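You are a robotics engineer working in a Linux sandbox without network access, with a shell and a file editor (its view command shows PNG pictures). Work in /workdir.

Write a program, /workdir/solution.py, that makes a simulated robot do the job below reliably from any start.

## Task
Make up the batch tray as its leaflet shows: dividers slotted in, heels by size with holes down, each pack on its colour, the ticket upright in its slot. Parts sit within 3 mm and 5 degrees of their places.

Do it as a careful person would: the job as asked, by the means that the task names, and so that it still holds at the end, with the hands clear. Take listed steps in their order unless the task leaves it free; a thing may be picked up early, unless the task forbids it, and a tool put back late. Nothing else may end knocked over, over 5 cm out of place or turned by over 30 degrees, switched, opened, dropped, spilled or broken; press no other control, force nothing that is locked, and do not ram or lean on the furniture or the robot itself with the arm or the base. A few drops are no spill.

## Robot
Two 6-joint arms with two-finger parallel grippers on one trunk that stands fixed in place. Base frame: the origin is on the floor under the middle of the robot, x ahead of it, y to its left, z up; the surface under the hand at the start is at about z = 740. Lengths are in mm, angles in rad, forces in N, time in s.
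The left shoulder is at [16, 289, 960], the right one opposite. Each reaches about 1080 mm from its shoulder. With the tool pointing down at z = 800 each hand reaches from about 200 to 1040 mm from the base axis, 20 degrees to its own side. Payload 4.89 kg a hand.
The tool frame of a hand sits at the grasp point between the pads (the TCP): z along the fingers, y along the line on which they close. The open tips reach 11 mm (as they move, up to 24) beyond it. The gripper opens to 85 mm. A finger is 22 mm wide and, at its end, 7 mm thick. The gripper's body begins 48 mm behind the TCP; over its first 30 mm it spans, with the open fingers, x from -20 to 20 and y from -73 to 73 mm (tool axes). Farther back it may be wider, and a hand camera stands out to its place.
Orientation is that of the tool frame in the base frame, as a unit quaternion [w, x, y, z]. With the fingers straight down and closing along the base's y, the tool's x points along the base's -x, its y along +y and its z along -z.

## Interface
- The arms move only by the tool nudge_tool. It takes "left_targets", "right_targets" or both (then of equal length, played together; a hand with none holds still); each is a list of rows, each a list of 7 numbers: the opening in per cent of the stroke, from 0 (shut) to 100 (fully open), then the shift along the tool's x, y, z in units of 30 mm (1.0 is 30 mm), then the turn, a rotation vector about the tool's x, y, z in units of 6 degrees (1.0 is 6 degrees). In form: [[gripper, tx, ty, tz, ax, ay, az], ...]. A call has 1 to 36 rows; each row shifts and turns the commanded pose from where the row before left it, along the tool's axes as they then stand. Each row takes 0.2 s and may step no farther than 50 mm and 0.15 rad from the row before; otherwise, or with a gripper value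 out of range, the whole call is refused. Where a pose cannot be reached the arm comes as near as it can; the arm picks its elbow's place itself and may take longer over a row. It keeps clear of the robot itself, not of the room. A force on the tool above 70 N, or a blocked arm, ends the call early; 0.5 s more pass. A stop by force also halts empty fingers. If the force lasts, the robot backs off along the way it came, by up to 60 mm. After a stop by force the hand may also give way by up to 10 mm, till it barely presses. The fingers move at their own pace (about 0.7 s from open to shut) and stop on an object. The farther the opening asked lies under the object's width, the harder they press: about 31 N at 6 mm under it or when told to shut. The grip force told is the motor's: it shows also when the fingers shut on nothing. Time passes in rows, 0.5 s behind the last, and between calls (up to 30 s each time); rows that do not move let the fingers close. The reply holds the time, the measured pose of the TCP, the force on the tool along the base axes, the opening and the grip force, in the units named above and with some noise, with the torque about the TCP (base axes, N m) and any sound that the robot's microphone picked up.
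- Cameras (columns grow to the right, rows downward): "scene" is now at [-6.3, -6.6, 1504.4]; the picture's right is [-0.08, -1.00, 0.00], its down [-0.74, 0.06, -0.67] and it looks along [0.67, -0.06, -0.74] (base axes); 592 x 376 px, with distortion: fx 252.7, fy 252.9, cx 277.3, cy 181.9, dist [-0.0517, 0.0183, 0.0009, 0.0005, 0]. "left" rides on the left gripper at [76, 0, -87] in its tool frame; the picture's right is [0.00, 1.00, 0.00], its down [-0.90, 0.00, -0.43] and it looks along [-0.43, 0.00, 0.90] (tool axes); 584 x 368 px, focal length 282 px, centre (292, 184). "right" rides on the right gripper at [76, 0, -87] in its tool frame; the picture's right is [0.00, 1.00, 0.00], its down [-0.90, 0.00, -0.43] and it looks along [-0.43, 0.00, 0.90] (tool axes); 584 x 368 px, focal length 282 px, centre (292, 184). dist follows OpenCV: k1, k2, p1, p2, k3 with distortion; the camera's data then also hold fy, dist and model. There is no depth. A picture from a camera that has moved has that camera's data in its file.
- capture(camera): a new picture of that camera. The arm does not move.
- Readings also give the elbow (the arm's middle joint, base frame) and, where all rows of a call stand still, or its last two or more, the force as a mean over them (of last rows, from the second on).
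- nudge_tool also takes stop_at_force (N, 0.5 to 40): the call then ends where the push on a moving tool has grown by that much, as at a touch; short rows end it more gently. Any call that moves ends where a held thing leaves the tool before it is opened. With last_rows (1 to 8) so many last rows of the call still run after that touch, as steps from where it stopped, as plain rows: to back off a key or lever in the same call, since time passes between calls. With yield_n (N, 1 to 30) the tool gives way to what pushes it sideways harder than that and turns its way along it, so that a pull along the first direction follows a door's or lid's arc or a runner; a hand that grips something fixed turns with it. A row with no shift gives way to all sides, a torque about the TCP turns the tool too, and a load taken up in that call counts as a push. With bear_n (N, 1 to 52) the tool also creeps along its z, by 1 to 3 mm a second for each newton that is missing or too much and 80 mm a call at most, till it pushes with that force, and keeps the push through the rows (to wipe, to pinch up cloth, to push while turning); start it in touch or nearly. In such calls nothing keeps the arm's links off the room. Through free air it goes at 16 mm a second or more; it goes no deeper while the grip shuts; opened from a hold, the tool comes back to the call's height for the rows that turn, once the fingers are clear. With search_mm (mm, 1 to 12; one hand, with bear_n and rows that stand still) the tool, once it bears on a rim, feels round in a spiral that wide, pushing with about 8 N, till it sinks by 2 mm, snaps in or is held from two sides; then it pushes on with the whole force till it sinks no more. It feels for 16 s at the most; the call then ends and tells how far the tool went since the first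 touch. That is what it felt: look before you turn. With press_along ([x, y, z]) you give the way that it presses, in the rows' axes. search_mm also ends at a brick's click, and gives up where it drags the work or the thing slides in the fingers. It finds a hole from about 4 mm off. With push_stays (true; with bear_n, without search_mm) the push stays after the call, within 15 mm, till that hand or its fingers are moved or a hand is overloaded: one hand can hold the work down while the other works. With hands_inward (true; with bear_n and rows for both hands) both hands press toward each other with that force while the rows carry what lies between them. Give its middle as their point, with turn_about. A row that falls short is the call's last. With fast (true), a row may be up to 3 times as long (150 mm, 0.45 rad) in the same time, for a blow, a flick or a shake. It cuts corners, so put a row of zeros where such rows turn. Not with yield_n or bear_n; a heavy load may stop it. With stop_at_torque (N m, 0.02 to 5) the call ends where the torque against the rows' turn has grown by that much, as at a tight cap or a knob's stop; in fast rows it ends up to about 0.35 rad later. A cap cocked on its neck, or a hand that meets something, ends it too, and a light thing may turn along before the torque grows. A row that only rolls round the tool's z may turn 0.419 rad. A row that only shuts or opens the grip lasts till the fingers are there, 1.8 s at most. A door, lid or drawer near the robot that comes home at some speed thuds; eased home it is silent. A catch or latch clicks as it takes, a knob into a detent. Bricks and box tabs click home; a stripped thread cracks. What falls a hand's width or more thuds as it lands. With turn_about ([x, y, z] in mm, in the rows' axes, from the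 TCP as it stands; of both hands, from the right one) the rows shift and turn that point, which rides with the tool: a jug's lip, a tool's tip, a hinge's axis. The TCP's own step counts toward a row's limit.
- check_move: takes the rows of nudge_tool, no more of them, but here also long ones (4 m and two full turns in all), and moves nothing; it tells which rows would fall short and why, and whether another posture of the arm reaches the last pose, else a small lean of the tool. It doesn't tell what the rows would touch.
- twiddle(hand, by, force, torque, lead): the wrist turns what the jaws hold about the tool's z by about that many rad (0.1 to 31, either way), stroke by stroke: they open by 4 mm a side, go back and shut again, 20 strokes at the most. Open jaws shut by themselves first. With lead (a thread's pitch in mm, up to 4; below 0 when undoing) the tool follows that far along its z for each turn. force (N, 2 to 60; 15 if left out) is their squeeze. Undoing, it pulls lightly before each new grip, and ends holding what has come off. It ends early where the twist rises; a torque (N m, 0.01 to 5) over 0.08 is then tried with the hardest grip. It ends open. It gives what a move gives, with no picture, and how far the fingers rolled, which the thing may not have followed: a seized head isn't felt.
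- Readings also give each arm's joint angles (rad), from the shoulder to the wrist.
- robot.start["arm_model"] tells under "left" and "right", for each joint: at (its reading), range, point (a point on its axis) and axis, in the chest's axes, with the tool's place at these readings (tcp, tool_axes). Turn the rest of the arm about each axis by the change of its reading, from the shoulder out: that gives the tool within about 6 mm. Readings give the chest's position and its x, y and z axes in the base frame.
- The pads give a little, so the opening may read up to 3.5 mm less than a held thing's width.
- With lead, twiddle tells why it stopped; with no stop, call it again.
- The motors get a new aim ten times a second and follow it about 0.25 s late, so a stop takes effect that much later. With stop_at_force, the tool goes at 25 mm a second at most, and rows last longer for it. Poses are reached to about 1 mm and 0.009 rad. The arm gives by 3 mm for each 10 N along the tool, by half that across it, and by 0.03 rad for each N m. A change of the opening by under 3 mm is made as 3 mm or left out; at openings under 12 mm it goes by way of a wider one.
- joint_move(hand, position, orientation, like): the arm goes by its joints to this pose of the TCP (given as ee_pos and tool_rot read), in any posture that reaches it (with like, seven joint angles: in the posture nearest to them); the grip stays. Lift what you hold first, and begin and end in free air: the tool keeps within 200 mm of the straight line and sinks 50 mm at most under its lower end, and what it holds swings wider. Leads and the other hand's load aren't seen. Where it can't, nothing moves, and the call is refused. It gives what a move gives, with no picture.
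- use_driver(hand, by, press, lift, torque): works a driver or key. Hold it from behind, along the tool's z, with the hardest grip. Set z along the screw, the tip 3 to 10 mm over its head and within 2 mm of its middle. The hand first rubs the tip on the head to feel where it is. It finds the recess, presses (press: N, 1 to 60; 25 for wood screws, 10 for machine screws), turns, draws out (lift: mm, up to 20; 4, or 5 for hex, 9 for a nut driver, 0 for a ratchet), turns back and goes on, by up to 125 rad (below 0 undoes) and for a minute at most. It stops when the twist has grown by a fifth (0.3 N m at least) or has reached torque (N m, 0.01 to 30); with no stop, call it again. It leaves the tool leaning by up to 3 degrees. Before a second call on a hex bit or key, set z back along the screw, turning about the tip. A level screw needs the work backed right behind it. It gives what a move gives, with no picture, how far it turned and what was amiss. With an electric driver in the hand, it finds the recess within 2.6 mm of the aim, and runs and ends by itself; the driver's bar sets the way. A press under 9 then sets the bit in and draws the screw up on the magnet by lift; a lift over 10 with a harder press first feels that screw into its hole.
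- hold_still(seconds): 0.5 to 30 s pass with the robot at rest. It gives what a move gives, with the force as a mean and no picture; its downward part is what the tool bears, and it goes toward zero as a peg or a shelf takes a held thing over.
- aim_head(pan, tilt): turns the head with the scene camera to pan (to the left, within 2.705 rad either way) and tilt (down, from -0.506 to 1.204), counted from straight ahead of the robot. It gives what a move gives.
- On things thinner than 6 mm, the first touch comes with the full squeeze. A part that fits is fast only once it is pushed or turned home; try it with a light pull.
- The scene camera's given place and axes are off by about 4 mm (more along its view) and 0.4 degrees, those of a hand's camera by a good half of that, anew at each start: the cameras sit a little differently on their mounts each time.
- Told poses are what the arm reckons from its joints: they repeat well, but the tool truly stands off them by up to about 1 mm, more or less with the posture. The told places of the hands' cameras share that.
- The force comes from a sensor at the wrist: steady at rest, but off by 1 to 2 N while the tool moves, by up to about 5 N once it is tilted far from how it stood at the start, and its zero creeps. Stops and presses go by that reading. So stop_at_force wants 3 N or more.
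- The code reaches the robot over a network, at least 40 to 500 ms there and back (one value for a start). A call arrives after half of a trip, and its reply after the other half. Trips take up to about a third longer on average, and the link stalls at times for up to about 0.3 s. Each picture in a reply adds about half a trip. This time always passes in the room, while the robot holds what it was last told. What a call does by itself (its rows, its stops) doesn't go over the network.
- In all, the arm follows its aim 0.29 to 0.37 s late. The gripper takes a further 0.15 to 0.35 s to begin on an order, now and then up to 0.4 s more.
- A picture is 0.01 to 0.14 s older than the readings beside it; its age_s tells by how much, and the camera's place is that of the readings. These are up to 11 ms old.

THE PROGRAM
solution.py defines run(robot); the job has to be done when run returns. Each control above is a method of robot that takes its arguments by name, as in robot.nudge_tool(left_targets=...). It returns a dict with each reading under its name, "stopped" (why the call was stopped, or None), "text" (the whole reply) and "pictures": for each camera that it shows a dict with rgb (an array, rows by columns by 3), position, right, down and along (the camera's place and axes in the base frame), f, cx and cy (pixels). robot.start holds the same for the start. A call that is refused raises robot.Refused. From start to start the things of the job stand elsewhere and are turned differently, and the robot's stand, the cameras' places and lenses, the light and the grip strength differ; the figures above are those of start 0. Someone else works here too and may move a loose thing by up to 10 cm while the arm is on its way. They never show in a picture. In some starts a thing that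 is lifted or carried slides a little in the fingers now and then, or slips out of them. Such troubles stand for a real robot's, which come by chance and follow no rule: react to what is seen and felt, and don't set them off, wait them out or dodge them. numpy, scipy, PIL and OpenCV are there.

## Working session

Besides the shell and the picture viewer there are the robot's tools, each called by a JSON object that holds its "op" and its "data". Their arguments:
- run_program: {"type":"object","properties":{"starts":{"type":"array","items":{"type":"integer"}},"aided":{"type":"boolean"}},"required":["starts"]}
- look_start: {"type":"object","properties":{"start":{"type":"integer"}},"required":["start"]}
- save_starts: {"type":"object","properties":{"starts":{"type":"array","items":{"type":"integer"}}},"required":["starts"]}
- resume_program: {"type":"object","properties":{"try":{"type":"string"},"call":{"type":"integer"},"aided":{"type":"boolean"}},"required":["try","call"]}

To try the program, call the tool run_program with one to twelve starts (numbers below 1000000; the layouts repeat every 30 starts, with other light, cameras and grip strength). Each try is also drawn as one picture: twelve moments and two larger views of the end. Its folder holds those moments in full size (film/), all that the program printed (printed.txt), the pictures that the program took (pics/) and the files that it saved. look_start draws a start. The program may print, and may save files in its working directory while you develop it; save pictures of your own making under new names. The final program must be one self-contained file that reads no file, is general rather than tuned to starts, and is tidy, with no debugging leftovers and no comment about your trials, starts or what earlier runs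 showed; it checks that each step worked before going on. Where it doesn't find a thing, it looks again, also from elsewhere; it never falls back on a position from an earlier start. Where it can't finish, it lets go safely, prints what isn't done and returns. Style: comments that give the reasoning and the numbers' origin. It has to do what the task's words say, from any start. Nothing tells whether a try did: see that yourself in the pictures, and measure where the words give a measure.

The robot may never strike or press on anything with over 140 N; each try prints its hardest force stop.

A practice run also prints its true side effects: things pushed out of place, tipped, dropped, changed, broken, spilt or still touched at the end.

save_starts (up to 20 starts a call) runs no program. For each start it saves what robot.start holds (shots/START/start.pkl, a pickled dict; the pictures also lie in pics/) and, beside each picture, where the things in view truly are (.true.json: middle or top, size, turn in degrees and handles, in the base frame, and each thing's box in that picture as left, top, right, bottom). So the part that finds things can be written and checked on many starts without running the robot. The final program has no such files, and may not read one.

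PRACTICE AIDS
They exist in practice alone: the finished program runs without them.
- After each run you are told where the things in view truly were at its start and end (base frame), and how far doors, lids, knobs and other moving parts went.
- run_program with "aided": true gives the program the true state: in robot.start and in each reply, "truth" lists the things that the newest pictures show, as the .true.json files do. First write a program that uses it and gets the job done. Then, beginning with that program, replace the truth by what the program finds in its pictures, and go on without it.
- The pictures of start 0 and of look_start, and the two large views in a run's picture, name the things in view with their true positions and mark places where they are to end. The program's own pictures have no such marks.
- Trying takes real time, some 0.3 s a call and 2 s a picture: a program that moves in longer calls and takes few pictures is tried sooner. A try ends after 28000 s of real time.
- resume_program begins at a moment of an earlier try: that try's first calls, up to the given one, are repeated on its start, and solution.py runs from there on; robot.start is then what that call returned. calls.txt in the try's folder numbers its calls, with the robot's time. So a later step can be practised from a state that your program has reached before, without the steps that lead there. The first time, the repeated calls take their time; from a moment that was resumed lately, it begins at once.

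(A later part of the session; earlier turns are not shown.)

```bash
cd /workdir && cat src/3_vision.py
```

```text
# ----------------------------------------------------------------------------------- vision

def tip_reach(opening):
    """How far the finger tips stand beyond the TCP: they swing on 57.5 mm links."""
    return np.sqrt(57.5 ** 2 - (opening / 2 - 5.5) ** 2) - 33.0


def finger_bodies(opening):
    """Convex pieces of both fingers in the tool frame: pad, its backing and the linkage."""
    y, tip = opening / 2, tip_reach(opening)
    finger = [corners((-11, 11), (y, y + 7), (tip - 38, tip)),
              np.r_[corners((-8, 8), (y + 7,), (tip - 42, tip - 5)), corners((-8, 8), (y + 13.5,), (tip - 42, tip - 9))],
              np.r_[corners((-15, 15), (y, y + 33), (tip - 41,)), corners((-20, 20), (7, 70), (-72,))]]
    return finger + [piece * (1, -1, 1) for piece in finger]


HAND_BODIES = [np.r_[corners((-20, 20), (-20, 20), (-48,)), corners((-56, 42), (-72, 72), (-80, -95)),
                     corners((-56, 56), (-56, 56), (-300,))],
               corners((40, 100), (-24, 24), (-80, -130))]


class View:
    """A hand camera's picture, with its place and the parts of it that hands and loads hide."""

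    def __init__(self, hand, picture, mount):
        axes = np.column_stack([picture["right"], picture["down"], picture["along"]])
        self.told = frame(picture["position"], Rotation.from_matrix(axes).as_rotvec())
        self.hand, self.mount = hand, mount
        self.f = picture["f"]
        # The given centre counts from the picture's corner, the arrays from the first pixel's middle.
        self.centre = np.array([picture["cx"], picture["cy"]]) - 0.5
        self.image = cv2.GaussianBlur(np.asarray(picture["rgb"], np.float32), (0, 0), 0.6)
        self.free = np.zeros(self.image.shape[:2], np.uint8)
        self.free[3:-3, 3:-3] = 1
        # Most of a picture is plain, so the median step between pixels tells the grain.
        self.grain = 1.0 + 2.0 * np.median(np.abs(self.image[:, 2:] - self.image[:, :-2]))

    @property
    def pose(self):
        return self.told @ frame(self.mount[:3], self.mount[3:])

    def project(self, points):
        local = apply(inverse(self.pose), points)
        return local[..., :2] / np.maximum(local[..., 2:], 5.0) * self.f + self.centre, local

    def rays(self, pixels):
        """For each pixel, the step along its ray that goes 1 mm deeper into the picture."""
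        level = (pixels - self.centre) / self.f
        return np.concatenate([level, np.ones_like(level[..., :1])], -1) @ self.pose[:3, :3].T

    def paint(self, mask, points, value, margin):
        pixels, local = self.project(points)
        if local[:, 2].max() > 20:
            hull = cv2.convexHull(np.round(pixels).astype(np.int32))
            cv2.fillConvexPoly(mask, hull, value)
            cv2.polylines(mask, [hull], True, value, 2 * margin)

    def hide(self, points, margin=3):
        self.paint(self.free, points, 0, margin)

    def sample(self, pixels, source=None):
        pixels = pixels.astype(np.float32)
        return cv2.remap(self.image if source is None else source, pixels[..., 0], pixels[..., 1],
                         cv2.INTER_LINEAR)

    def shows(self, points):
        return self.sample(self.project(points)[0][None], self.free)[0] > 0

    def colours(self, points):
        pixels = self.project(points)[0][None]
        return self.sample(pixels)[0][self.sample(pixels, self.free)[0] > 0]

    def plan(self, grid):
        """The picture redrawn on a level grid of points, and where that is not hidden."""
        pixels, local = self.project(grid)
        cell = np.linalg.norm(grid[0, 1] - grid[0, 0]) * self.f / max(np.median(local[..., 2]), 50)
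        smooth = cv2.GaussianBlur(self.image, (0, 0), max(0.3, 0.4 * cell))
        return self.sample(pixels, smooth), self.sample(pixels, self.free) > 0


class Match:
    """Where a model's visible edges show in a picture, looking up to reach mm to either side.

    Per point: off, how far beside it the edge lies (px); clear, how plain that edge is (0 to 1);
    scale, the size of a millimetre (px); by_pose and by_mount, how the point moves across its edge
    with the thing's pose and with the camera's.
    """

    def __init__(self, view, model, pose, reach):
        points = model.contour(pose, view.pose[:3, 3])
        pixels, local = view.project(points)
        tangent = view.project(points + model.tangents @ pose[:3, :3].T)[0] - pixels
        scale = view.f / np.maximum(local[:, 2], 5.0)
        length = np.linalg.norm(tangent, axis=1)
        self.seen = seen = (view.shows(points) & (length > 0.25 * scale)
                            & model.in_sight(pose, view.pose[:3, 3]))
        self.reach, self.scale, self.kinds = reach, scale[seen], model.kinds[seen]
        local, tangent = local[seen], tangent[seen] / length[seen, None]
        normal = tangent[:, ::-1] * (1, -1)
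        self.off = self.clear = np.zeros(0)
        if seen.any():
            self.off, self.clear = self.search(view, pixels[seen], tangent, normal)
        in_camera = np.c_[normal, -np.sum(normal * local[:, :2], 1) / local[:, 2]] * self.scale[:, None]
        in_thing = in_camera @ view.pose[:3, :3].T @ pose[:3, :3]
        self.by_pose = np.c_[in_thing, np.cross(model.points[seen], in_thing)]
        self.by_mount = -np.c_[in_camera, np.cross(local, in_camera)]

    def search(self, view, pixels, tangent, normal):
        span = max(2.5, self.reach * np.median(self.scale))
        steps = np.arange(-np.ceil(2 * span) - 3, np.ceil(2 * span) + 4) / 2     # half pixels
        across = pixels[:, None] + normal[:, None] * steps[:, None]
        profile = sum(view.sample(across + k * tangent[:, None]) for k in (-1, 0, 1)) / 3
        # The colour that shows a step best counts: where red and green are burnt out, blue may not be.
        # And against the white patch, wood is not brighter but only warmer.
        rise = profile[:, 5:-1] - profile[:, 1:-5]
        brighter = np.maximum(rise.max(2), (rise[..., 0] - rise[..., 2]) / np.sqrt(2))
        dip = (profile[:, 6:] + profile[:, :-6] - 2 * profile[:, 3:-3]).mean(2)
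        kinds, steps = self.kinds[:, None], steps[3:-3]
        response = np.select([kinds == LINE, kinds == OUTLINE], [dip, np.abs(rise).max(2)], brighter)

        middle = response[:, 1:-1]
        peak = (middle >= response[:, :-2]) & (middle > response[:, 2:])
        peak &= view.sample(across[:, 4:-4], view.free) > 0
        merit = np.sqrt(np.maximum(middle, 0)) * peak * np.exp(-0.5 * (steps[1:-1] / span) ** 2)
        row, best = np.arange(len(merit)), merit.argmax(1) + 1
        before, top, after = (response[row, best + k] for k in (-1, 0, 1))
        off = steps[best] + 0.25 * (before - after) / np.minimum(before - 2 * top + after, -1e-6)
        found = merit.max(1) > 0
        return off * found, found * top ** 2 / (top ** 2 + (1.5 * view.grain) ** 2)

    def weights(self):
        """For least squares: a plain edge is good to half a pixel, and far ones are likely strays."""
        width = np.maximum(0.6, 0.5 * self.reach * self.scale)
        return (self.kinds != ABSENT) * self.clear / (1 + (self.off / width) ** 2) ** 2 / 0.5 ** 2


def agreement(views, model, pose, least=0.3, times=1):
    """The share of the visible edges that lie within 0.8 mm or 0.8 px; 0 unless least of them are seen so many times."""
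    hits, count, seen = 0.0, 0, 0
    for view in views:
        match = Match(view, model, pose, 2.5)
        hit = match.clear * (np.abs(match.off) < 0.8 * np.maximum(1, match.scale))
        hits += np.sum(np.where(match.kinds == ABSENT, -2, 1) * hit)
        count += np.sum(match.kinds != ABSENT)
        seen = seen + match.seen
    return float(hits / count) if np.mean(seen[model.kinds != ABSENT] >= times) >= least and count else 0.0


def gauss_newton(terms, spread, state):
    """One step for unknowns now at state, each expected within its spread of zero (0 holds it fast)."""
    matrix, pull = np.eye(len(spread)), -state / np.where(spread > 0, spread, np.inf)
    for match, slope in terms:
        slope, weights = slope * spread, match.weights()
        matrix += slope.T @ (slope * weights[:, None])
        pull += slope.T @ (weights * match.off)
    return np.linalg.solve(matrix, pull) * spread


LYING = (30, 30, 0, 0, 0, 0.5)      # a thing on level ground can only shift and turn
STANDING = (30, 30, 0, 0.05, 0, 0.5)        # the ticket may also lean by some 4 degrees in its stand
TUMBLED = (10, 10, 10, 0.3, 0.3, 0.3)
ON_EDGE = (10, 10, 10, 0, 0.3, 0.3)     # a divider's thin top tells nothing of a roll about its length


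def fit(views, model, pose, spread=LYING, reaches=(5, 3, 2, 1, 1), **in_view):
    """Move a model onto its edges in the pictures. Returns the agreement and the pose."""
    moved = np.zeros(6)
    for reach in reaches:
        matches = [Match(view, model, pose, reach) for view in views]
        step = gauss_newton([(match, match.by_pose) for match in matches], np.array(spread, float), moved)
        pose, moved = pose @ frame(step[:3], step[3:]), moved + step
    return agreement(views, model, pose, **in_view), pose


def by_score(results):
    return sorted(results, key=lambda result: -result[0])


def best_fit(views, model, poses, **options):
    return by_score(fit(views, model, pose, **options) for pose in poses)[0]


def calibrate(views, model, pose):
    """Correct both cameras' mounts on pictures of one thing from many sides. Returns its pose.

    The task gives a mount as off by some 2 mm, more along its view, and 0.25 degrees. The arm's own
    error, about 0.4 mm, differs with the posture, so each picture gets a small correction of its own.
    """
    mount, arm = (2, 2, 3.5, 0.005, 0.005, 0.005), (0.4, 0.4, 0.4, 0.0007, 0.0007, 0.0007)
    spread = np.concatenate([LYING, mount, mount] + [arm] * len(views))
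    state = np.zeros((3 + len(views), 6))
    # While most edges are still matched to their neighbours, each round gains only a little.
    for reach in np.repeat((8, 6, 4, 3, 2, 1), 4):
        terms = []
        for index, view in enumerate(views):
            rows = [1 + HANDS.index(view.hand), 3 + index]
            view.mount = state[rows].sum(0)
            match = Match(view, model, pose, reach)
            slope = np.zeros((len(match.off),) + state.shape)
            slope[:, 0], slope[:, rows] = match.by_pose, match.by_mount[:, None]
            terms.append((match, slope.reshape(-1, state.size)))
        step = gauss_newton(terms, spread, state.ravel()).reshape(-1, 6)
        pose, state = pose @ frame(step[0, :3], step[0, 3:]), state + step
    return pose, dict(zip(HANDS, state[1:3]))


def level_grid(centre, half, cell, z):
    xs, ys = (np.arange(c - h, c + h + cell / 2, cell) for c, h in zip(centre, np.broadcast_to(half, 2)))
    return np.stack(np.broadcast_arrays(xs[None], ys[:, None], float(z)), -1)


def edge_field(views, grid):
    """Direction of the edges on a level, as a doubled angle so that bright and dark sides count alike."""
    field, count = np.zeros(grid.shape[:2] + (2,), np.float32), np.zeros(grid.shape[:2], np.float32)
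    for view in views:
        image, free = view.plan(grid)
        free = ndimage.binary_erosion(free)
        gx, gy = cv2.Sobel(image, -1, 1, 0) / 4, cv2.Sobel(image, -1, 0, 1) / 4
        energy = (gx * gx + gy * gy).sum(2) + 3 * (2.5 * view.grain) ** 2
        field += np.stack([(gx * gx - gy * gy).sum(2), 2 * (gx * gy).sum(2)], -1) * (free / energy)[..., None]
        count += free
    return cv2.GaussianBlur(field / np.maximum(count, 1)[..., None], (0, 0), 0.7)


class Sweep:
    """Tries models at every place within half of centre, on the pictures' edges redrawn layer by layer."""

    LAYER, DIRECTIONS = 3.0, 12

    def __init__(self, views, centre, half, radius, cell=2.0):
        self.views, self.cell, self.border = views, cell, int(radius / cell) + 2
        self.grid = level_grid(centre, np.add(half, self.border * cell), cell, BENCH)
        self.centre, self.half, self.layers = centre, half, {}

    def covers(self, point):
        return bool(np.all(np.abs(point[:2] - self.centre[:2]) < self.half))

    def layer(self, index):
        """For each direction, how well an edge that way fits at each place of a layer."""
        if index not in self.layers:
            field = edge_field(self.views, self.grid + (0, 0, index * self.LAYER))
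            angles = np.linspace(0, 2 * np.pi, self.DIRECTIONS, endpoint=False)
            self.layers[index] = [-field @ np.float32([np.cos(angle), np.sin(angle)]) for angle in angles]
        return self.layers[index]

    def likeliest(self, model, stance, yaws, count, most_points=70):
        """The best poses for a model at the height and tilt of stance."""
        # On a layer, a steep edge runs another way in each picture.
        some = np.flatnonzero((np.abs(model.tangents @ stance[2, :3]) < 0.45) & model.facing(stance, raised(stance, 400)[:3, 3]))
        some = some[::len(some) // most_points + 1]
        height, width = np.subtract(self.grid.shape[:2], 2 * self.border)
        best, best_yaw = np.full((height, width), -np.inf, np.float32), np.zeros((height, width))
        for yaw in yaws:
            pose = flat(0, 0, -BENCH, yaw) @ stance
            spots = np.round(apply(pose, model.points[some]) / (self.cell, self.cell, self.LAYER)).astype(int)
            tx, ty, _ = pose[:3, :3] @ model.tangents[some].T
            # Where there must be no edge, one counts against the place: half a turn of the doubled angle.
            turns = np.arctan2(ty, tx) / np.pi + (model.kinds[some] == ABSENT) / 2
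            directions = np.round(turns * self.DIRECTIONS).astype(int) % self.DIRECTIONS
            score = np.zeros_like(best)
            for (x, y, z), direction in zip((spots + (self.border, self.border, 0)).tolist(), directions):
                score += self.layer(z)[direction][y:y + height, x:x + width]
            best_yaw[score > best] = yaw
            np.maximum(score, best, out=best)
        rows, columns = np.nonzero(best == ndimage.maximum_filter(best, int(14 / self.cell) | 1))
        order = np.argsort(-best[rows, columns])[:count]
        return [flat(*self.grid[row + self.border, column + self.border, :2], 0, best_yaw[row, column]) @ stance
                for row, column in zip(rows[order], columns[order])]


def yellowness(view):
    """Green over the mean of red and blue, against the picture's median, which tells the camera's colour cast.

    Bench, paper and steel come to 1, the tray's wood to 1.2 at most, and the ticket to 1.3 or more even in a glare.
    """
    red, green, blue = np.moveaxis(view.image + 5, 2, 0)
    ratio = green ** 2 / (red * blue)
    return np.where((red > 0.75 * green) & (view.free > 0), ratio / np.median(ratio[view.free > 0]), np.float32(1))


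def stands_yellow(views, pose):
    """Whether some picture shows a standing ticket's face there. The edges of an empty slot can pass for its outline."""
    face = apply(pose, corners(np.linspace(-26, 26, 9), (0,), np.linspace(24, 50, 5)))
    return any(np.mean(view.sample(view.project(face)[0][None], yellowness(view)) > 1.25) > 0.7 for view in views)


def yellow_spots(views, heights):
    """Where yellow patches no larger than the ticket lie, if their middles are at those heights over the bench."""
    spots = {}
    for view in views:
        yellow = yellowness(view)
        for least in (1.25, 1.45):      # how yellow it looks depends on the light
            _, _, boxes, middles = cv2.connectedComponentsWithStats((yellow > least).astype(np.uint8))
            for (_, _, width, height, area), ray in zip(boxes[1:], view.rays(middles[1:])):
                for z in heights:
                    depth = (BENCH + z - view.pose[2, 3]) / min(ray[2], -1e-3)
                    pixel = depth / view.f
                    if 25 < max(width, height) * pixel < 110 and area * pixel ** 2 > 250:
                        spot = view.pose[:3, 3] + depth * ray
                        spots[tuple(np.round(spot / 7))] = spot
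    return list(spots.values())


def yellow_cards(views, spots):
    """The 40 ways for the ticket to lie at those spots in which it is most yellow within its outline and least round it."""
    length, _, height = TICKET_SIZE
    ring = along(np.array([(-1, 0, -1), (1, 0, -1), (1, 0, 1), (-1, 0, 1), (-1, 0, -1)], float), 0.4)[0]
    points = np.r_[ring * (length / 2 - 5, 0, height / 2 - 5), ring * (length / 2 + 5, 0, height / 2 + 5)]
    turns = Rotation.from_euler("ZXY", list(itertools.product(range(0, 360, 15), range(0, 91, 15), range(0, 180, 15))),
                                degrees=True)
    turned = np.einsum("tij,pj->tpi", turns.as_matrix(), points)
    masks, found = [np.clip((yellowness(view) - 1.1) / 0.25, 0, 1) for view in views], []
    for spot in spots:
        seen = np.mean([view.sample(view.project(turned + spot)[0], mask) for view, mask in zip(views, masks)], 0)
        scores = seen[:, :len(ring)].mean(1) - seen[:, len(ring):].mean(1)
        found += [(scores[k], frame(spot, turns[k].as_rotvec()) @ inverse(TICKET.middle))
                  for k in np.argsort(-scores)[:4] if scores[k] > 0.2]
    return [pose for _, pose in by_score(found)[:40]]


def top_up(views, pose):
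    """The ticket's pose, turned end for end if need be: its heading is printed near its top, and its foot is blank."""
    length, _, height = TICKET_SIZE
    band = corners(np.linspace(-0.35, 0.35, 30) * length, (0,), np.linspace(0.7, 0.86, 5) * height)

    def lettering(pose):
        """The plainest picture of the band counts, since a wall's edge may cross it in another."""
        seen = [view.colours(apply(pose, band)) for view in views]
        return min((np.abs(np.diff(colours.reshape(30, -1), axis=0)).mean() for colours in seen if len(colours) == len(band)),
                   default=0)

    return max(pose, pose @ TICKET.middle @ pitched(np.pi) @ inverse(TICKET.middle), key=lettering)
```

```bash
cd /workdir && cat src/5_scene.py
```

```text
# ------------------------------------------------------------------------------------ scene

SURE, CERTAIN = 0.68, 0.83      # a thing's own model agrees by 0.8 to 1, one of the next size by 0.6 at most
YAW_STEP = {"heel": 15 * DEG, "pack": 6 * DEG, "divider": 2 * DEG}      # 4 to 7 mm at the ends


class Relief:
    """Heights over the bench, on a grid of cell mm."""

    ORIGIN, EXTENT = np.array([200.0, -800.0]), np.array([1100, 1600])

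    def __init__(self, cell=1):
        self.cell, self.heights = cell, np.zeros(self.EXTENT[::-1] // cell, np.uint8)

    def draw(self, tops):
        """Add things by their upper outlines, each a millimetre wider for the error of sight and hand."""
        for top in sorted(tops, key=lambda top: top[:, 2].max()):
            polygon = [np.round((top[:, :2] - self.ORIGIN) * 16).astype(np.int32)]
            height = int(max(0, round(top[:, 2].max() - BENCH)))
            cv2.fillPoly(self.heights, polygon, height, shift=4)
            cv2.polylines(self.heights, polygon, True, height, 2, shift=4)
        return self

    def cells(self, points):
        cells = np.clip(np.round((points[..., :2] - self.ORIGIN) / self.cell).astype(int), 0, self.EXTENT // self.cell - 1)
        return cells[..., 1], cells[..., 0]

    def depths(self, points):
        """How far under the surface each point lies."""
        return BENCH + self.heights[self.cells(points)] - points[..., 2]

    def lift_needed(self, pose, points):
        return float(self.depths(apply(pose, points)).max())


class Surroundings(Relief):
    """The things that are no part of the job, as far as pictures from several sides can tell.

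    Where a pixel shows the bench or a known thing, its whole ray is free of them. What no picture
    clears that way, and has more of the same under it, is taken for solid.
    """

    def __init__(self, views, known):
        super().__init__(cell=4)
        masks = [self.bench_pixels(view, known) for view in views]
        grid = level_grid(self.ORIGIN + (self.EXTENT - self.cell) / 2, (self.EXTENT - self.cell) / 2, self.cell, BENCH)

        def cleared(height):
            return np.any([view.sample(view.project(grid + (0, 0, height))[0], mask) for view, mask in zip(views, masks)], 0)

        # The bench's front edge is where its colour begins, going away from the robot.
        middle = np.abs(grid[:, 0, 1]) < 400
        bench = ndimage.binary_opening(cleared(0)[middle], np.ones((3, 5)))
        slope, start = stats.siegelslopes(grid[0, bench.argmax(1), 0] - self.cell / 2, grid[middle, 0, 1])
        _, self.edge = fit(views, Model().trace([(0, -500, 0), (0, 500, 0)], OUTLINE, 5.0, closed=False),
                           flat(start, 0, BENCH, -slope), spread=(10, 0, 0, 0, 0, 0.01), reaches=(8, 6, 4, 3, 2, 1))
        log('edge', start, slope, _, show(self.edge))  #DEV
        self.brink = self.inland(grid) < -20        # the cells that are well beyond it
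        solid = ndimage.binary_opening(~cleared(4) & (self.inland(grid) > 20))
        # Low down it may overhang its foot by up to 28 mm, as a label does that sticks out of a printer.
        within = ndimage.distance_transform_edt(~solid) * self.cell <= 28
        for height in range(4, 255, 10):
            unseen = ~cleared(height)
            solid = ndimage.binary_dilation(solid, iterations=2, mask=unseen & within & (height < 100)) & unseen
            self.heights[solid] = min(255, height + 8)

    @staticmethod
    def bench_pixels(view, known):
        """Wood, tape and board are about as warm in colour as the bench; steel, plastic and paper are not."""
        usual = np.median(view.colours(level_grid((700, 0), (200, 520), 10, BENCH).reshape(-1, 3)), 0)
        red, green, blue = np.moveaxis(np.log((cv2.GaussianBlur(view.image, (0, 0), 0.8) + 8) / (usual + 8)), 2, 0)
        mask = ((red - blue > -0.2) & (red - green < 0.2)).astype(np.uint8)
        for points in known:
            view.paint(mask, points, 1, margin=4)
        # The drawings on the leaflets have the same colours, but they are islands.
        _, labels, boxes, _ = cv2.connectedComponentsWithStats(cv2.erode(mask & view.free, np.ones((3, 3))))
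        return ((labels > 0) & (boxes[labels, 4] > 5000)).astype(np.uint8)

    def inland(self, points):
        """How far behind the bench's front edge points lie."""
        return apply(inverse(self.edge), points)[..., 0]

    def doubt(self, pose, points):
        """The share of the points that may be in a strange thing."""
        points = apply(pose, points)
        return float(np.mean(self.depths(points) > np.maximum(0, BENCH + 1 - points[:, 2])))


class Part:
    def __init__(self, kind):
        self.kind = kind
        self.pose = None        # while it is in a hand or has to be looked for
        self.near = None        # a point near which to look for it
        self.home = None        # where it last stood in its holder or lay on the bench
        self.shunned = []       # tool poses at which the hand met something on the way to it
        self.slides = 0         # how often it has been slid since it was last lifted
        self.ruled_out = []     # points round which it was looked for in vain

    def lose(self, near):
        self.pose, self.near = None, near


class Scene:
    """What is known of the things on the bench."""

    def __init__(self, tray):
        self.tray, self.rack, self.stand, self.surroundings = tray, None, None, None
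        kinds = 2 * list(DIVIDERS.values()) + 2 * HEELS + PACKS + [TICKET]
        self.parts = [Part(kind) for kind in kinds]

    def over_tray(self, pose):
        x, y = (inverse(self.tray) @ pose)[:2, 3]
        return abs(x) < INSIDE[0] + WALL and -INSIDE[1] - WALL < y < TICKET_SLOT[1] + 4

    def known(self, without=None):
        return [part for part in self.parts if part.pose is not None and part is not without]

    def contents(self):
        return [part for part in self.known() if self.over_tray(part.pose)]

    def tray_model(self, dividers=True):
        return tray_model([(part.kind, inverse(self.tray) @ part.pose) for part in self.contents()], dividers)

    def move_tray(self, tray):
        for part in self.contents():
            part.pose = tray @ inverse(self.tray) @ part.pose
        self.tray = tray

    def settle(self, part, pose):
        """Note where a part is. If it stands as it did at first, its holder is there too."""
        part.pose, part.ruled_out = pose, []
        if is_level(pose) and abs(pose[2, 3] - BENCH - part.kind.rest) < 1 and not self.over_tray(pose):
            part.home = pose
            if part.kind is TICKET:
                self.stand = raised(pose, -TICKET_IN_STAND)

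    def tops(self, without=None):
        """The upper outlines of all known things but one."""
        x, y = INSIDE
        tray = [(rectangle(x, y), FLOOR), (rectangle(38.5, 7) + TICKET_SLOT, RIM)]
        for way in (1, -1):
            tray += [(rectangle(WALL / 2, y + WALL) + (way * (x + WALL / 2), 0), RIM),
                     (rectangle(x, WALL / 2) + (0, way * (y + WALL / 2)), RIM)]
            tray += [(rectangle(*RIB[::-1]) + (slot, way * y), RIM) for slot in SHORT_SLOTS]
            tray += [(rectangle(*RIB) + (way * x, slot), RIM) for slot in LONG_SLOTS]
        rack = [(rectangle(12, 55) + (95, 0), 15), (rectangle(12, 55) - (95, 0), 15), (rectangle(83, 8), 5)]
        stand = [(rectangle(30, 20), 8), (rectangle(22, 7), 22)]
        tops = [apply(pose, at_height(*shape)) for pose, shapes in ((self.tray, tray), (self.rack, rack), (self.stand, stand))
                if pose is not None for shape in shapes]
        for part in self.known(without):
            heights = np.linspace(part.kind.height, 0, 1 if is_level(part.pose) else 8)
            tops += [apply(part.pose, at_height(part.kind.outline, z)) for z in heights]
        return tops

    def relief(self, without=None):
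        return Relief().draw(self.tops(without))

    def resting_places(self, part):
        """Level spots with room all round, on the bench or on the tray's floor, where a part can wait."""
        if part.kind is TICKET:
            return []
        relief, outline = self.relief(without=part), grown(part.kind.outline, 5.0)
        ring = along(np.r_[outline, outline[:1]], 3.0)[0]
        room = at_height(np.r_[ring, ring / 2], 0)
        columns = HEEL_COLUMNS + (0, 45, PACK_COLUMN, 119) + tuple(way * x for x in range(220, 420, 45) for way in (1, -1))
        places = []
        for x, y, yaw in itertools.product(columns, (-78, 0, 78, 195), np.arange(0, 360, 45) * DEG):
            pose = self.tray @ flat(x, y, 0, yaw)
            points = apply(pose, room)
            ground = relief.depths(points)
            if (np.ptp(ground) < 0.5 and ground.max() < FLOOR + 0.5 and self.surroundings.inland(points).min() > 10
                    and not self.surroundings.doubt(pose, room)):
                places.append(raised(pose, ground.max()))
        return places

    # ---- finding parts in pictures

    def best_sighting(self, part, views, poses, **options):
        """The best fit from those starting poses that is no other part and no drawing on a leaflet."""
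        kind = part.kind
        taken = [(other.pose @ other.kind.middle)[:3, 3] for other in self.known(without=part)]
        siblings = [other for other in HEELS + PACKS if other.family == kind.family and other is not kind]
        relief = self.relief(without=part)
        screen = relief if options.get("spread") in (TUMBLED, ON_EDGE) else None
        options = {"least": 0.5, **options}
        fits = [fit(views, kind.model(pose).among(screen), pose, **options) for pose in poses]
        for score, pose in by_score(fits):
            middle = (pose @ kind.middle)[:3, 3]
            if (score > 0 and all(np.linalg.norm(middle - point) > 9 for point in taken)
                    and all(np.linalg.norm((middle - point)[:2]) > 10 for point in part.ruled_out)
                    and np.mean(relief.depths(apply(pose, kind.body)) > 4) < 0.6
                    and (kind.model(pose) is not TICKET.upright or stands_yellow(views, pose))
                    and not (self.surroundings and self.surroundings.doubt(pose, kind.body) > 0.6)
                    and all(fit(views, other.model(pose).among(screen), pose, **options)[0] < score for other in siblings)):
                return score, pose
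        return 0.0, None

    def sighting(self, part, views, poses, **options):
        """A divider's long edges fit anywhere along it and any way round, so its ends and notches get a second round."""
        kind = part.kind
        score, pose = self.best_sighting(part, views, poses, **options)
        if not (score and kind.family == "divider"):
            return score, pose
        turns = [(0, 0, 0), (0, 0, np.pi)] + [(np.pi, 0, 0), (0, np.pi, 0)] * (kind.model(pose) is not kind.upright)
        poses = [pose @ kind.middle @ frame((x, 0, 0), turn) @ inverse(kind.middle) for x in range(-60, 61, 5) for turn in turns]
        return self.best_sighting(part, views, poses, **options)

    def find_upright(self, part, sweep):
        """Look for a part that stands on the bench or in its holder as at first, or on the tray's floor."""
        kind, views = part.kind, sweep.views
        if kind is TICKET:
            spots = [spot for spot in yellow_spots(views, [kind.rest + 32]) if sweep.covers(spot)]
            # It is the same on both faces, so half a turn covers all ways for it to stand.
            edges = sweep.likeliest(kind.upright, frame((0, 0, BENCH + kind.rest)), np.arange(-180, 0, 6) * DEG, count=60)
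            poses = [pose for pose in edges if any(distance(pose, frame(spot)) < 45 for spot in spots)]
            poses += [flat(x, y, BENCH + kind.rest, yaw * DEG) for x, y, _ in spots for yaw in range(-165, 0, 30)]
            poses.append(self.tray @ PLACES[TICKET][0])
            score, pose = self.best_sighting(part, views, poses, spread=STANDING, reaches=(12, 8, 5, 3, 2, 1))
            return score, kind.straightened(pose) if score else None
        yaws, poses = np.arange(0, 2 * np.pi, YAW_STEP[kind.family]), []
        for z in {0, kind.rest, FLOOR}:
            poses += [pose for pose in sweep.likeliest(kind.upright, frame((0, 0, BENCH + z)), yaws, count=14)
                      if z in ((FLOOR,) if self.over_tray(pose) else (0, kind.rest))]
        return self.sighting(part, views, poses)

    def find_tumbled(self, part, sweep):
        """Look for a part that has fallen, and may lie aslant on other things."""
        kind, views, relief = part.kind, sweep.views, self.relief(without=part)

        def possible(pose):
            """It can neither be sunk in other things nor float over them."""
            depths = relief.depths(apply(pose, kind.body))
            return np.mean(depths > 7) < 0.3 and depths.max() > -9

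        def swept(turns, model=None):
            poses, yaws = [], np.arange(0, 2 * np.pi, YAW_STEP[kind.family])
            for turn, height in itertools.product(turns, range(1, int(RIM) + 1, 9)):
                stance = turn @ inverse(kind.middle)
                stance = raised(stance, BENCH + height - apply(stance, kind.body)[:, 2].min())
                likely = sweep.likeliest(model or kind.model(turn), stance, yaws, count=20, most_points=45)
                poses += itertools.islice(filter(possible, likely), 4)
            return poses

        def best_of(poses, spread):
            # One picture, or one long edge, can be matched by a piece of wall. The ticket has its colour to tell it.
            return self.sighting(part, views, poses, spread=spread, reaches=(6, 4, 3, 2, 1, 1),
                                 least=0.7 if kind.family == "divider" else 0.5, times=1 if kind is TICKET else 2)

        def rolled(*rolls):     # a divider is too long to slope much along its length
            return [pitched(pitch * DEG) @ frame(turn=(roll * DEG, 0, 0)) for pitch in (0, -3, 3, -6, 6, -10, 10) for roll in rolls]

        def tilted(*tilts):     # some 25 degrees apart
            return [frame(turn=tilt * DEG * np.array([np.cos(way), np.sin(way), 0])) for tilt in tilts
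                    for way in np.linspace(0, 2 * np.pi, 1 if tilt == 0 else 16 if 35 < tilt < 140 else 8, endpoint=False)]

        if kind is TICKET:
            poses = yellow_cards(views, [spot for spot in yellow_spots(views, range(2, 60, 7)) if sweep.covers(spot)])
            # Flat on the bench it can be burnt out to white by a glare, but there its outline is plain.
            poses += [card @ TICKET_ON_CARD
                      for card in sweep.likeliest(CARD.upright, frame((0, 0, BENCH)), np.arange(0, 180, 8) * DEG, count=8)]
            score, pose = best_of(list(filter(possible, poses)), TUMBLED)
            return score, top_up(views, pose) if score else None
        if kind.family == "divider":
            return by_score([best_of(swept(rolled(0)), ON_EDGE),
                             best_of(swept(rolled(90, -90, 50, -50, 130, -130)), TUMBLED)])[0]
        found = [best_of(swept(tilted(0, 15, 30, 48)), TUMBLED)]
        if kind.all_round and found[0][0] < CERTAIN:
            found.append(best_of(swept(tilted(22, 36, 51, 66, 84, 104, 126, 148, 171), kind.all_round), TUMBLED))
        return by_score(found)[0]
```

```bash
cd /workdir && sed -n 1,345p src/7_job.py
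```

```text
# -------------------------------------------------------------------------------------- job

WORK_AREA = ((750.0, 0.0), (400.0, 660.0))      # middle and half size of the bench within reach
TRAVEL = BENCH + 140.0      # an empty hand at this height is over everything on the bench
PARKED = {hand: flat(450, 520 * SIDE[hand], 1100) @ DOWN for hand in HANDS}
# Of the 3 mm and 5 degrees allowed, 1 mm and 1 degree are kept for the error of sight. A part is
# put closer than that, so that the last inspection does not fail it for a second error of sight.
STILL_GOOD, NEAR_ENOUGH = (2.0, 4 * DEG), (1.6, 2.8 * DEG)
# A slot holds a plate to about a millimetre. Sight, which goes by the plate's top, only has to tell that it is in.
IN_ITS_SLOT = (2.4, 4 * DEG)
MOST_TRIES = 24     # moves of one part; a fallen ticket alone takes some eight


class Job:
    def __init__(self, robot):
        self.arms, self.scene = Arms(robot), None
        self.tray_lost = False
        self.undone = None      # the steps still to do, once the parts have been found

    # ---- getting about

    @staticmethod
    def overhead(hand, pose):
        return drawn_in(hand, raised(pose, max(0.0, TRAVEL - pose[2, 3])))

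    def travel(self, hand, goal):
        """Take an empty hand to goal, over the top of everything."""
        way = [self.overhead(hand, self.arms.aim[hand]), self.overhead(hand, goal), goal]
        if self.arms.move(hand, *way) or np.linalg.norm(self.arms.pose(hand)[:3, 3] - goal[:3, 3]) > 10:
            raise Trouble(f"the {hand} hand did not get where it should")

    def park(self, hand):
        if np.linalg.norm(self.arms.aim[hand][:3, 3] - PARKED[hand][:3, 3]) > 10:
            self.travel(hand, PARKED[hand])

    def feel(self, hand, goal, force=4.0, slow=8.0):
        """Go to goal with a stop at touch, the last slow mm at 5 mm a second. Returns the way left."""
        left = goal[:3, 3] - self.arms.aim[hand][:3, 3]
        near = frame(-slow * left / max(np.linalg.norm(left), slow)) @ goal
        way = path(hand, self.arms.aim[hand], near, 4.0, 0.03) + path(hand, near, goal, 1.0, 0.01)
        self.arms.play({hand: way}, stop_at_force=force)
        return float(np.linalg.norm(goal[:3, 3] - self.arms.pose(hand)[:3, 3]))

    def withdraw(self, hand):
        """Draw the fingers back along themselves, and open them wide once they are out of the cells."""
        tool = self.arms.aim[hand]
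        self.arms.move(hand, tool @ frame((0, 0, -24)), step=8.0)
        self.arms.opening[hand] = STROKE
        self.arms.move(hand, tool @ frame((0, 0, -34)), hovering(tool))

    # ---- looking

    def overview(self, shift=0.0):
        """Six pictures from 430 mm up that take in the bench; shift moves them for a second opinion."""
        views = []
        for x, y, yaw, pitch in ((740, 250, 0, 27), (840, 480, -90, 10), (545, 370, 0, 12)):
            goals = {hand: camera_at((x - abs(shift) / 2, (y + shift) * SIDE[hand], 1170), yaw * SIDE[hand] * DEG, pitch * DEG)
                     for hand in HANDS}
            if min(self.arms.aim[hand][2, 3] for hand in HANDS) < 1000:      # under the leaflets' tops
                for hand in HANDS:
                    self.park(hand)
            self.arms.move_both(goals)
            views += [self.arms.view(hand) for hand in HANDS]
        return views

    def look_round(self, point, reach, turn=0):
        """Pictures of a point from three sides, by the empty hand that gets there best."""
        poses = {hand: [] for hand in HANDS if not self.arms.load[hand]}
        for hand, side in itertools.product(poses, (-1, 0, 1)):
            options = [(abs(swing - 75) / 10 + (slant - 22) / 4, camera_on(point, reach, (side * swing + turn) * DEG, slant * DEG))
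                       for swing in (75, 50, 25) for slant in (22, 32, 42)]
            poses[hand] += by_price(option for option in options if Posture(hand, option[1]).possible())[:1]
        hand = min(poses, key=lambda hand: sum(price - 100 for price, _ in poses[hand]) - SIDE[hand] * point[1] / 1000)
        if not poses[hand]:
            raise Trouble("a place to look at is out of reach")
        self.park(OTHER[hand])
        self.arms.opening[hand] = STROKE
        views = []
        for _, pose in poses[hand]:
            self.travel(hand, pose)
            views.append(self.arms.view(hand))
        return views

    @staticmethod
    def sweep_for_tray(views, model, centre, half):
        sweep = Sweep(views, centre, half, np.hypot(*INSIDE), cell=4.0)
        found = sweep.likeliest(model, frame((0, 0, BENCH)), np.arange(0, 360, 4) * DEG, count=4, most_points=400)
        return best_fit(views, model, found, reaches=(10, 8, 5, 3, 2, 1), least=0.1)

    def set_up(self):
        """Find the tray, correct both cameras' mounts on its prints and find the parts."""
        model = tray_model()
        for shift in (0, -70, 70):
            views, close = self.overview(shift), []
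            _, tray = self.sweep_for_tray(views, model, *WORK_AREA)
            for hand in ("right", "left"):
                self.park(OTHER[hand])
                # Turned and slanted differently, so that a mount's shifts and turns can be told apart.
                for yaw, slant in ((-80, 20), (0, 25), (80, 5)):
                    pose = camera_on(tray[:3, 3], 275, yaw * DEG * SIDE[hand], slant * DEG)
                    if Posture(hand, pose).possible():
                        self.travel(hand, pose)
                        close.append(self.arms.view(hand))
            tray, mounts = calibrate(views + close, model, tray)
            scores = [agreement([view], model, tray) for view in close]
            log('tray', show(tray), mounts, np.array(scores)); _pickle.dump((tray, mounts), open('cal.pickle', 'wb'))  #DEV
            if len(scores) >= 4 and min(scores) > 0.6:
                self.scene, self.arms.mount = Scene(tray), mounts
                return self.take_stock(views, close)
        raise Trouble("the tray was not found")

    def take_stock(self, views, close):
        scene, rack = self.scene, Model()
        for name, y in RACK:
            rack.join(DIVIDERS[name].upright, flat(0, y, 0))
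        found = Sweep(views + close, *WORK_AREA, 210, cell=3.0).likeliest(
            rack, frame((0, 0, BENCH + DIVIDERS["long"].rest)), np.arange(0, 360, 2) * DEG, count=5, most_points=250)
        score, pose = best_fit(views + close, rack, found, reaches=(8, 5, 3, 2, 1))
        log('rack', score, show(pose))  #DEV
        if score > 0.5:
            scene.rack = raised(pose, BENCH - pose[2, 3])
            for name, y in RACK[::-1]:
                part = next(part for part in scene.parts if part.kind is DIVIDERS[name] and part.pose is None)
                scene.settle(part, pose @ flat(0, y, 0))
        sweep = Sweep(views + close, *WORK_AREA, max(kind.half_length for kind in PACKS) + 8)
        for part in scene.parts:
            if part.kind.family != "divider":
                score, pose = scene.find_upright(part, sweep)
                log(' ', part.kind, round(score, 2), show(pose)[[0, 1, 5]] if score else None)  #DEV
                # From so far up, a drawing on a leaflet can pass for a part, so doubtful ones get a closer look.
                if score > SURE + 0.1:
                    scene.settle(part, pose)
                elif score:
                    part.lose(pose[:3, 3])
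        for part in scene.parts:
            if part.pose is None:
                self.find(part)
        tray = apply(scene.tray, corners((-168, 168), (-125, 140), (0, RIM)))
        rack = [] if scene.rack is None else [apply(scene.rack, corners((-107, 107), (-55, 55), (0, 15)))]
        scene.surroundings = Surroundings(views, [tray] + rack + [apply(part.pose, part.kind.body) for part in scene.parts])

    def follow_tray(self, views):
        """Correct the tray's place on pictures that show some of it. Returns False if it is not where it was."""
        scene, turn = self.scene, 0.003 * len(views) ** 2
        score, tray = fit(views, scene.tray_model(), scene.tray, (3, 3, 0, 0, 0, turn), (8, 5, 5, 3, 2, 1), least=0.02)
        log('  tray', round(score, 2), showd(scene.tray, tray)[[0, 1, 5]])  #DEV
        self.tray_lost = score < 0.45
        if not self.tray_lost:
            # Dividers are easy to find but have half a millimetre of play, so prints and ribs have the last word.
            scene.move_tray(fit(views, scene.tray_model(dividers=False), tray, (0.5, 0.5, 0, 0, 0, turn), (2, 1, 1))[1])
            log('  fine', showd(tray, scene.tray)[[0, 1, 5]])  #DEV
        return not self.tray_lost

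    def find_tray(self):
        scene = self.scene
        for turn in (0, 20, -20):
            views = self.look_round(scene.tray[:3, 3], 360, turn)
            score, tray = self.sweep_for_tray(views, scene.tray_model(), scene.tray[:2, 3], 130)
            if score > 0.45:
                scene.move_tray(tray)
                if self.follow_tray(views):
                    return views
        raise Trouble("the tray is no longer to be seen")

    def sight(self, part, views, centre, half):
        sweep = Sweep(views, centre, half, part.kind.half_length + 45, cell=2.0 if np.max(half) < 200 else 3.0)
        upright = self.scene.find_upright(part, sweep)
        log('  upright', part.kind, round(upright[0], 2), show(upright[1]) if upright[0] else None)  #DEV
        if upright[0] > CERTAIN:
            return upright
        tumbled = self.scene.find_tumbled(part, sweep)
        log('  tumbled', round(tumbled[0], 2), show(tumbled[1]) if tumbled[0] else None)  #DEV
        # With three more ways to move, a tumbled model always fits a little better, also to a part that lies level.
        if upright[0] >= 0.94 * tumbled[0] or upright[0] > 0.55 and np.abs(
                apply(upright[1], part.kind.body) - apply(tumbled[1], part.kind.body)).max() < 5:
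            return max(upright[0], tumbled[0]), upright[1]
        return tumbled

    def find(self, part):
        """Look for a part round where it was last, and then all over the bench."""
        kind, near = part.kind, part.near
        dump(self, part)  #DEV
        for shift in (0, -70, 70, None):
            if near is not None:
                point = np.r_[near[:2], BENCH + 20]
                # Far enough off to take in the part after a move or a fall of 130 mm.
                score, pose = self.sight(part, self.look_round(point, 260 + 0.7 * kind.half_length, (shift or 0) / 5), point[:2], 130)
                if score > SURE:
                    log('  found', true_error(self.arms, kind, pose))  #DEV
                    return self.scene.settle(part, pose)
                part.ruled_out.append(point)
            if shift is not None:
                score, pose = self.sight(part, self.overview(shift), *WORK_AREA)
                near = (pose @ kind.middle)[:3, 3] if score else None
        raise Trouble(f"the {kind} was not found")

    def measure(self, part, views, expected):
        """Measure a part on close pictures. Returns False if it is not about there."""
        kind, starts = part.kind, [expected]
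        if not is_level(expected):
            spread = (1, 1, 1, 0.02, 0.005, 0.005)
        elif not kind.faces:
            # A pack fits almost as well when slid along its own arc, so the fit starts from several places.
            spread = LYING
            starts = [expected @ flat(x, 0, 0, yaw * DEG) for x in (0, -5, 5) for yaw in (0, -4, 4)]
        elif kind is TICKET and len(views) > 1:
            spread = STANDING
        else:
            # A plate is seen edge on, and only the rack gives its notches a plain background to tell its place along.
            spread = (0 if kind is TICKET or self.scene.over_tray(expected) else 2, 30, 0, 0, 0, 0.02)
        model = kind.model(expected).among(self.scene.relief(without=part))
        score, pose = best_fit(views, model, starts, spread=spread, least=0.15)
        log('  look', round(score, 2), showd(expected, pose)[[0, 1, 5]], true_error(self.arms, kind, pose))  #DEV
        if score < 0.55 or spread is STANDING and not stands_yellow(views, pose):
            part.lose((expected @ kind.middle)[:3, 3])
        else:
            part.pose = kind.straightened(pose) if spread is STANDING else pose
        return part.pose is not None

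    def check(self, part, hand, expected):
        """Measure a part, and the tray with it, on a picture from right over it."""
        kind, view = part.kind, self.arms.view(hand)
        if not self.measure(part, [view], expected):
            raise Trouble(f"the {kind} is not where it should be")
        pose = part.pose
        if self.scene.over_tray(pose):
            before = self.scene.tray
            self.follow_tray([view])
            if kind.faces and is_level(pose):       # its place along is not seen, but it goes with the tray
                pose = pose @ frame(((inverse(pose) @ self.scene.tray @ inverse(before) @ pose)[0, 3], 0, 0))
        self.scene.settle(part, pose)

    def inspect(self):
        """Measure all that is in the tray once more, since a later step may have touched an earlier one's part."""
        views = self.look_round(self.scene.tray[:3, 3], 300)
        if not self.follow_tray(views):
            views = self.find_tray()
        for part in self.scene.contents():
            self.measure(part, views, part.pose)

    # ---- taking a part

    def hover_over(self, part, plan):
        """Bring the hand over a part and look once more. Returns the tool's pose for the grasp."""
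        self.park(OTHER[plan.hand])
        self.arms.opening[plan.hand] = STROKE
        self.travel(plan.hand, hovering(part.pose @ plan.grasp.take))
        self.check(part, plan.hand, part.pose)
        return part.pose @ plan.grasp.take

    def approach(self, hand, tool, opening):
        """Set the fingers, which takes three rows, and go down to 40 mm before tool."""
        self.arms.opening[hand] = opening
        self.arms.move(hand, *3 * [hovering(tool)], tool @ frame((0, 0, -40)))

    def seize(self, part, plan):
        """Grip a part where it lies. Returns its pose."""
        arms, hand, grasp, kind = self.arms, plan.hand, plan.grasp, part.kind
        planned, planner = part.pose @ grasp.take, Planner(self.scene, part)
        tool = self.hover_over(part, plan)
        pose, opening = part.pose, Planner(self.scene, part).opening(grasp, tool)
        if opening is None and within(planned, tool, NEAR_ENOUGH):      # a tight place, where the touch has to decide
            opening = planner.opening(grasp, planned)
        if opening is None:
            raise Trouble(f"there is no room for the fingers at the {kind}")
        self.approach(hand, tool, opening)
        part.lose((pose @ kind.middle)[:3, 3])
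        left = self.feel(hand, tool)
        if left > 3 or not arms.shut_on(hand, grasp.width):
            log('  failed', left, arms.width(hand), arms.reading[hand + '_ft_force'])  #DEV
            part.shunned.append(tool)
            arms.grip(hand, opening)
            self.withdraw(hand)
            raise Trouble(f"the fingers did not get hold of the {kind}")
        log('  grip', arms.width(hand), 'of', round(grasp.width, 1), 'opening', round(opening), arms.reading[hand + '_ft_force'])  #DEV
        return pose

    def take(self, part, plan):
        self.seize(part, plan)
        part.slides, tool = 0, self.arms.aim[plan.hand]
        # Straight up, but the ticket has to leave its stand along its own upright.
        way_out = (tool @ inverse(plan.grasp.hold))[:3, 2] if part.kind is TICKET else np.array([0, 0, 1])
        self.arms.move(plan.hand, frame(20 * way_out) @ tool, step=6.0)

    def carry(self, part, hand, grasp, end):
        """Carry a part to the tool pose end, no higher than what is in the way asks for."""
        start, relief, surroundings = self.arms.aim[hand], self.scene.relief(), self.scene.surroundings
        body = apply(inverse(grasp.hold), part.kind.body)
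        whole = np.r_[body, hand_points(round(grasp.width))[::5]]
        level = raised(start, max(0.0, end[2, 3] - start[2, 3]))
        way = [level] + path(hand, level, end, 10.0, 0.035)
        # Whatever the pictures leave in doubt at either end has been dared already.
        dared = max(surroundings.doubt(pose, whole) for pose in (start, end))
        lifts = [max(clearance(part.kind) + relief.lift_needed(pose, whole),
                     next((lift for lift in range(0, 90, 15) if surroundings.doubt(raised(pose, lift), whole) <= dared), 90))
                 for pose in way]
        way = [drawn_in(hand, raised(pose, lift)) for pose, lift in zip(way, ndimage.maximum_filter1d(lifts, 7))]
        log('  carry lifts', np.round(ndimage.maximum_filter1d(lifts, 7)[::3]).astype(int))  #DEV
        if self.arms.move(hand, *way[:-1:3], way[-1], step=33.0, turn=0.11):
            raise Trouble(f"the {part.kind} was held up on its way")

    def hand_over(self, part, relay):
        arms, first, second = self.arms, relay.hand, relay.onward
        self.carry(part, first, relay.grasp, relay.goal @ relay.grasp.hold)
        tool = arms.pose(first) @ inverse(relay.grasp.hold) @ second.grasp.hold
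        arms.opening[second.hand] = 30.0
        self.travel(second.hand, tool @ frame((0, 0, -100)))
        arms.move(second.hand, tool @ frame((0, 0, -30)))
        met = self.feel(second.hand, tool) > 3
        log('  relay', met, showd(tool, arms.pose(second.hand)))  #DEV
        if met or not arms.shut_on(second.hand, second.grasp.width):
            arms.grip(second.hand, 30.0)
            self.withdraw(second.hand)
            raise Trouble(f"the {part.kind} could not be handed over")
        arms.let_go(first, 12.0)
        self.withdraw(first)
        self.park(first)

    # ---- putting it down

    def slot_in(self, hand, kind, hold, seat):
        """Bring a plate part way into its slot. Returns its seat as corrected by touch, or None if it does not go in.

        It has about a millimetre of play along itself. So one end goes in first, short of its wall, and
        is pushed up to it; the other end then swings down about the place where it touches.
        """
        arms, half, depth = self.arms, kind.half_length, BENCH + RIM - seat[2, 3]
        # A divider's end must stay between its ribs. Its other end stays over the rim even if it has swung in the fingers.
        short, over, inside, rise = (6.0, 20.0, 9.0, 14.0) if kind is TICKET else (2.2, 12.0, 16.0, 30.0)
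        slope = rise / (2 * half)

        def tilted(way, back, inside, slope):
            end = frame((way * (half - back), 0, depth), (0, way * slope, 0))
            return seat @ end @ frame((-way * half, 0, -inside)) @ hold

        way = min((1, -1), key=lambda way: Posture(hand, tilted(way, short, -over, slope)).stretch)
        arms.move(hand, tilted(way, short, -over, slope), step=6.0, turn=0.03)
        left = self.feel(hand, tilted(way, short, inside, slope))
        log('  end in', round(left, 1), arms.reading[hand + '_ft_force'])  #DEV
        # The ticket's slot is a funnel, where it may rub; on the rim it would have stopped the whole way short.
        if left > (inside - 2 if kind is TICKET else 4):
            return None
        inside -= left if left > 2 else 0
        arms.move(hand, tilted(way, -short, inside, slope), step=0.6, stop_at_force=3)
```

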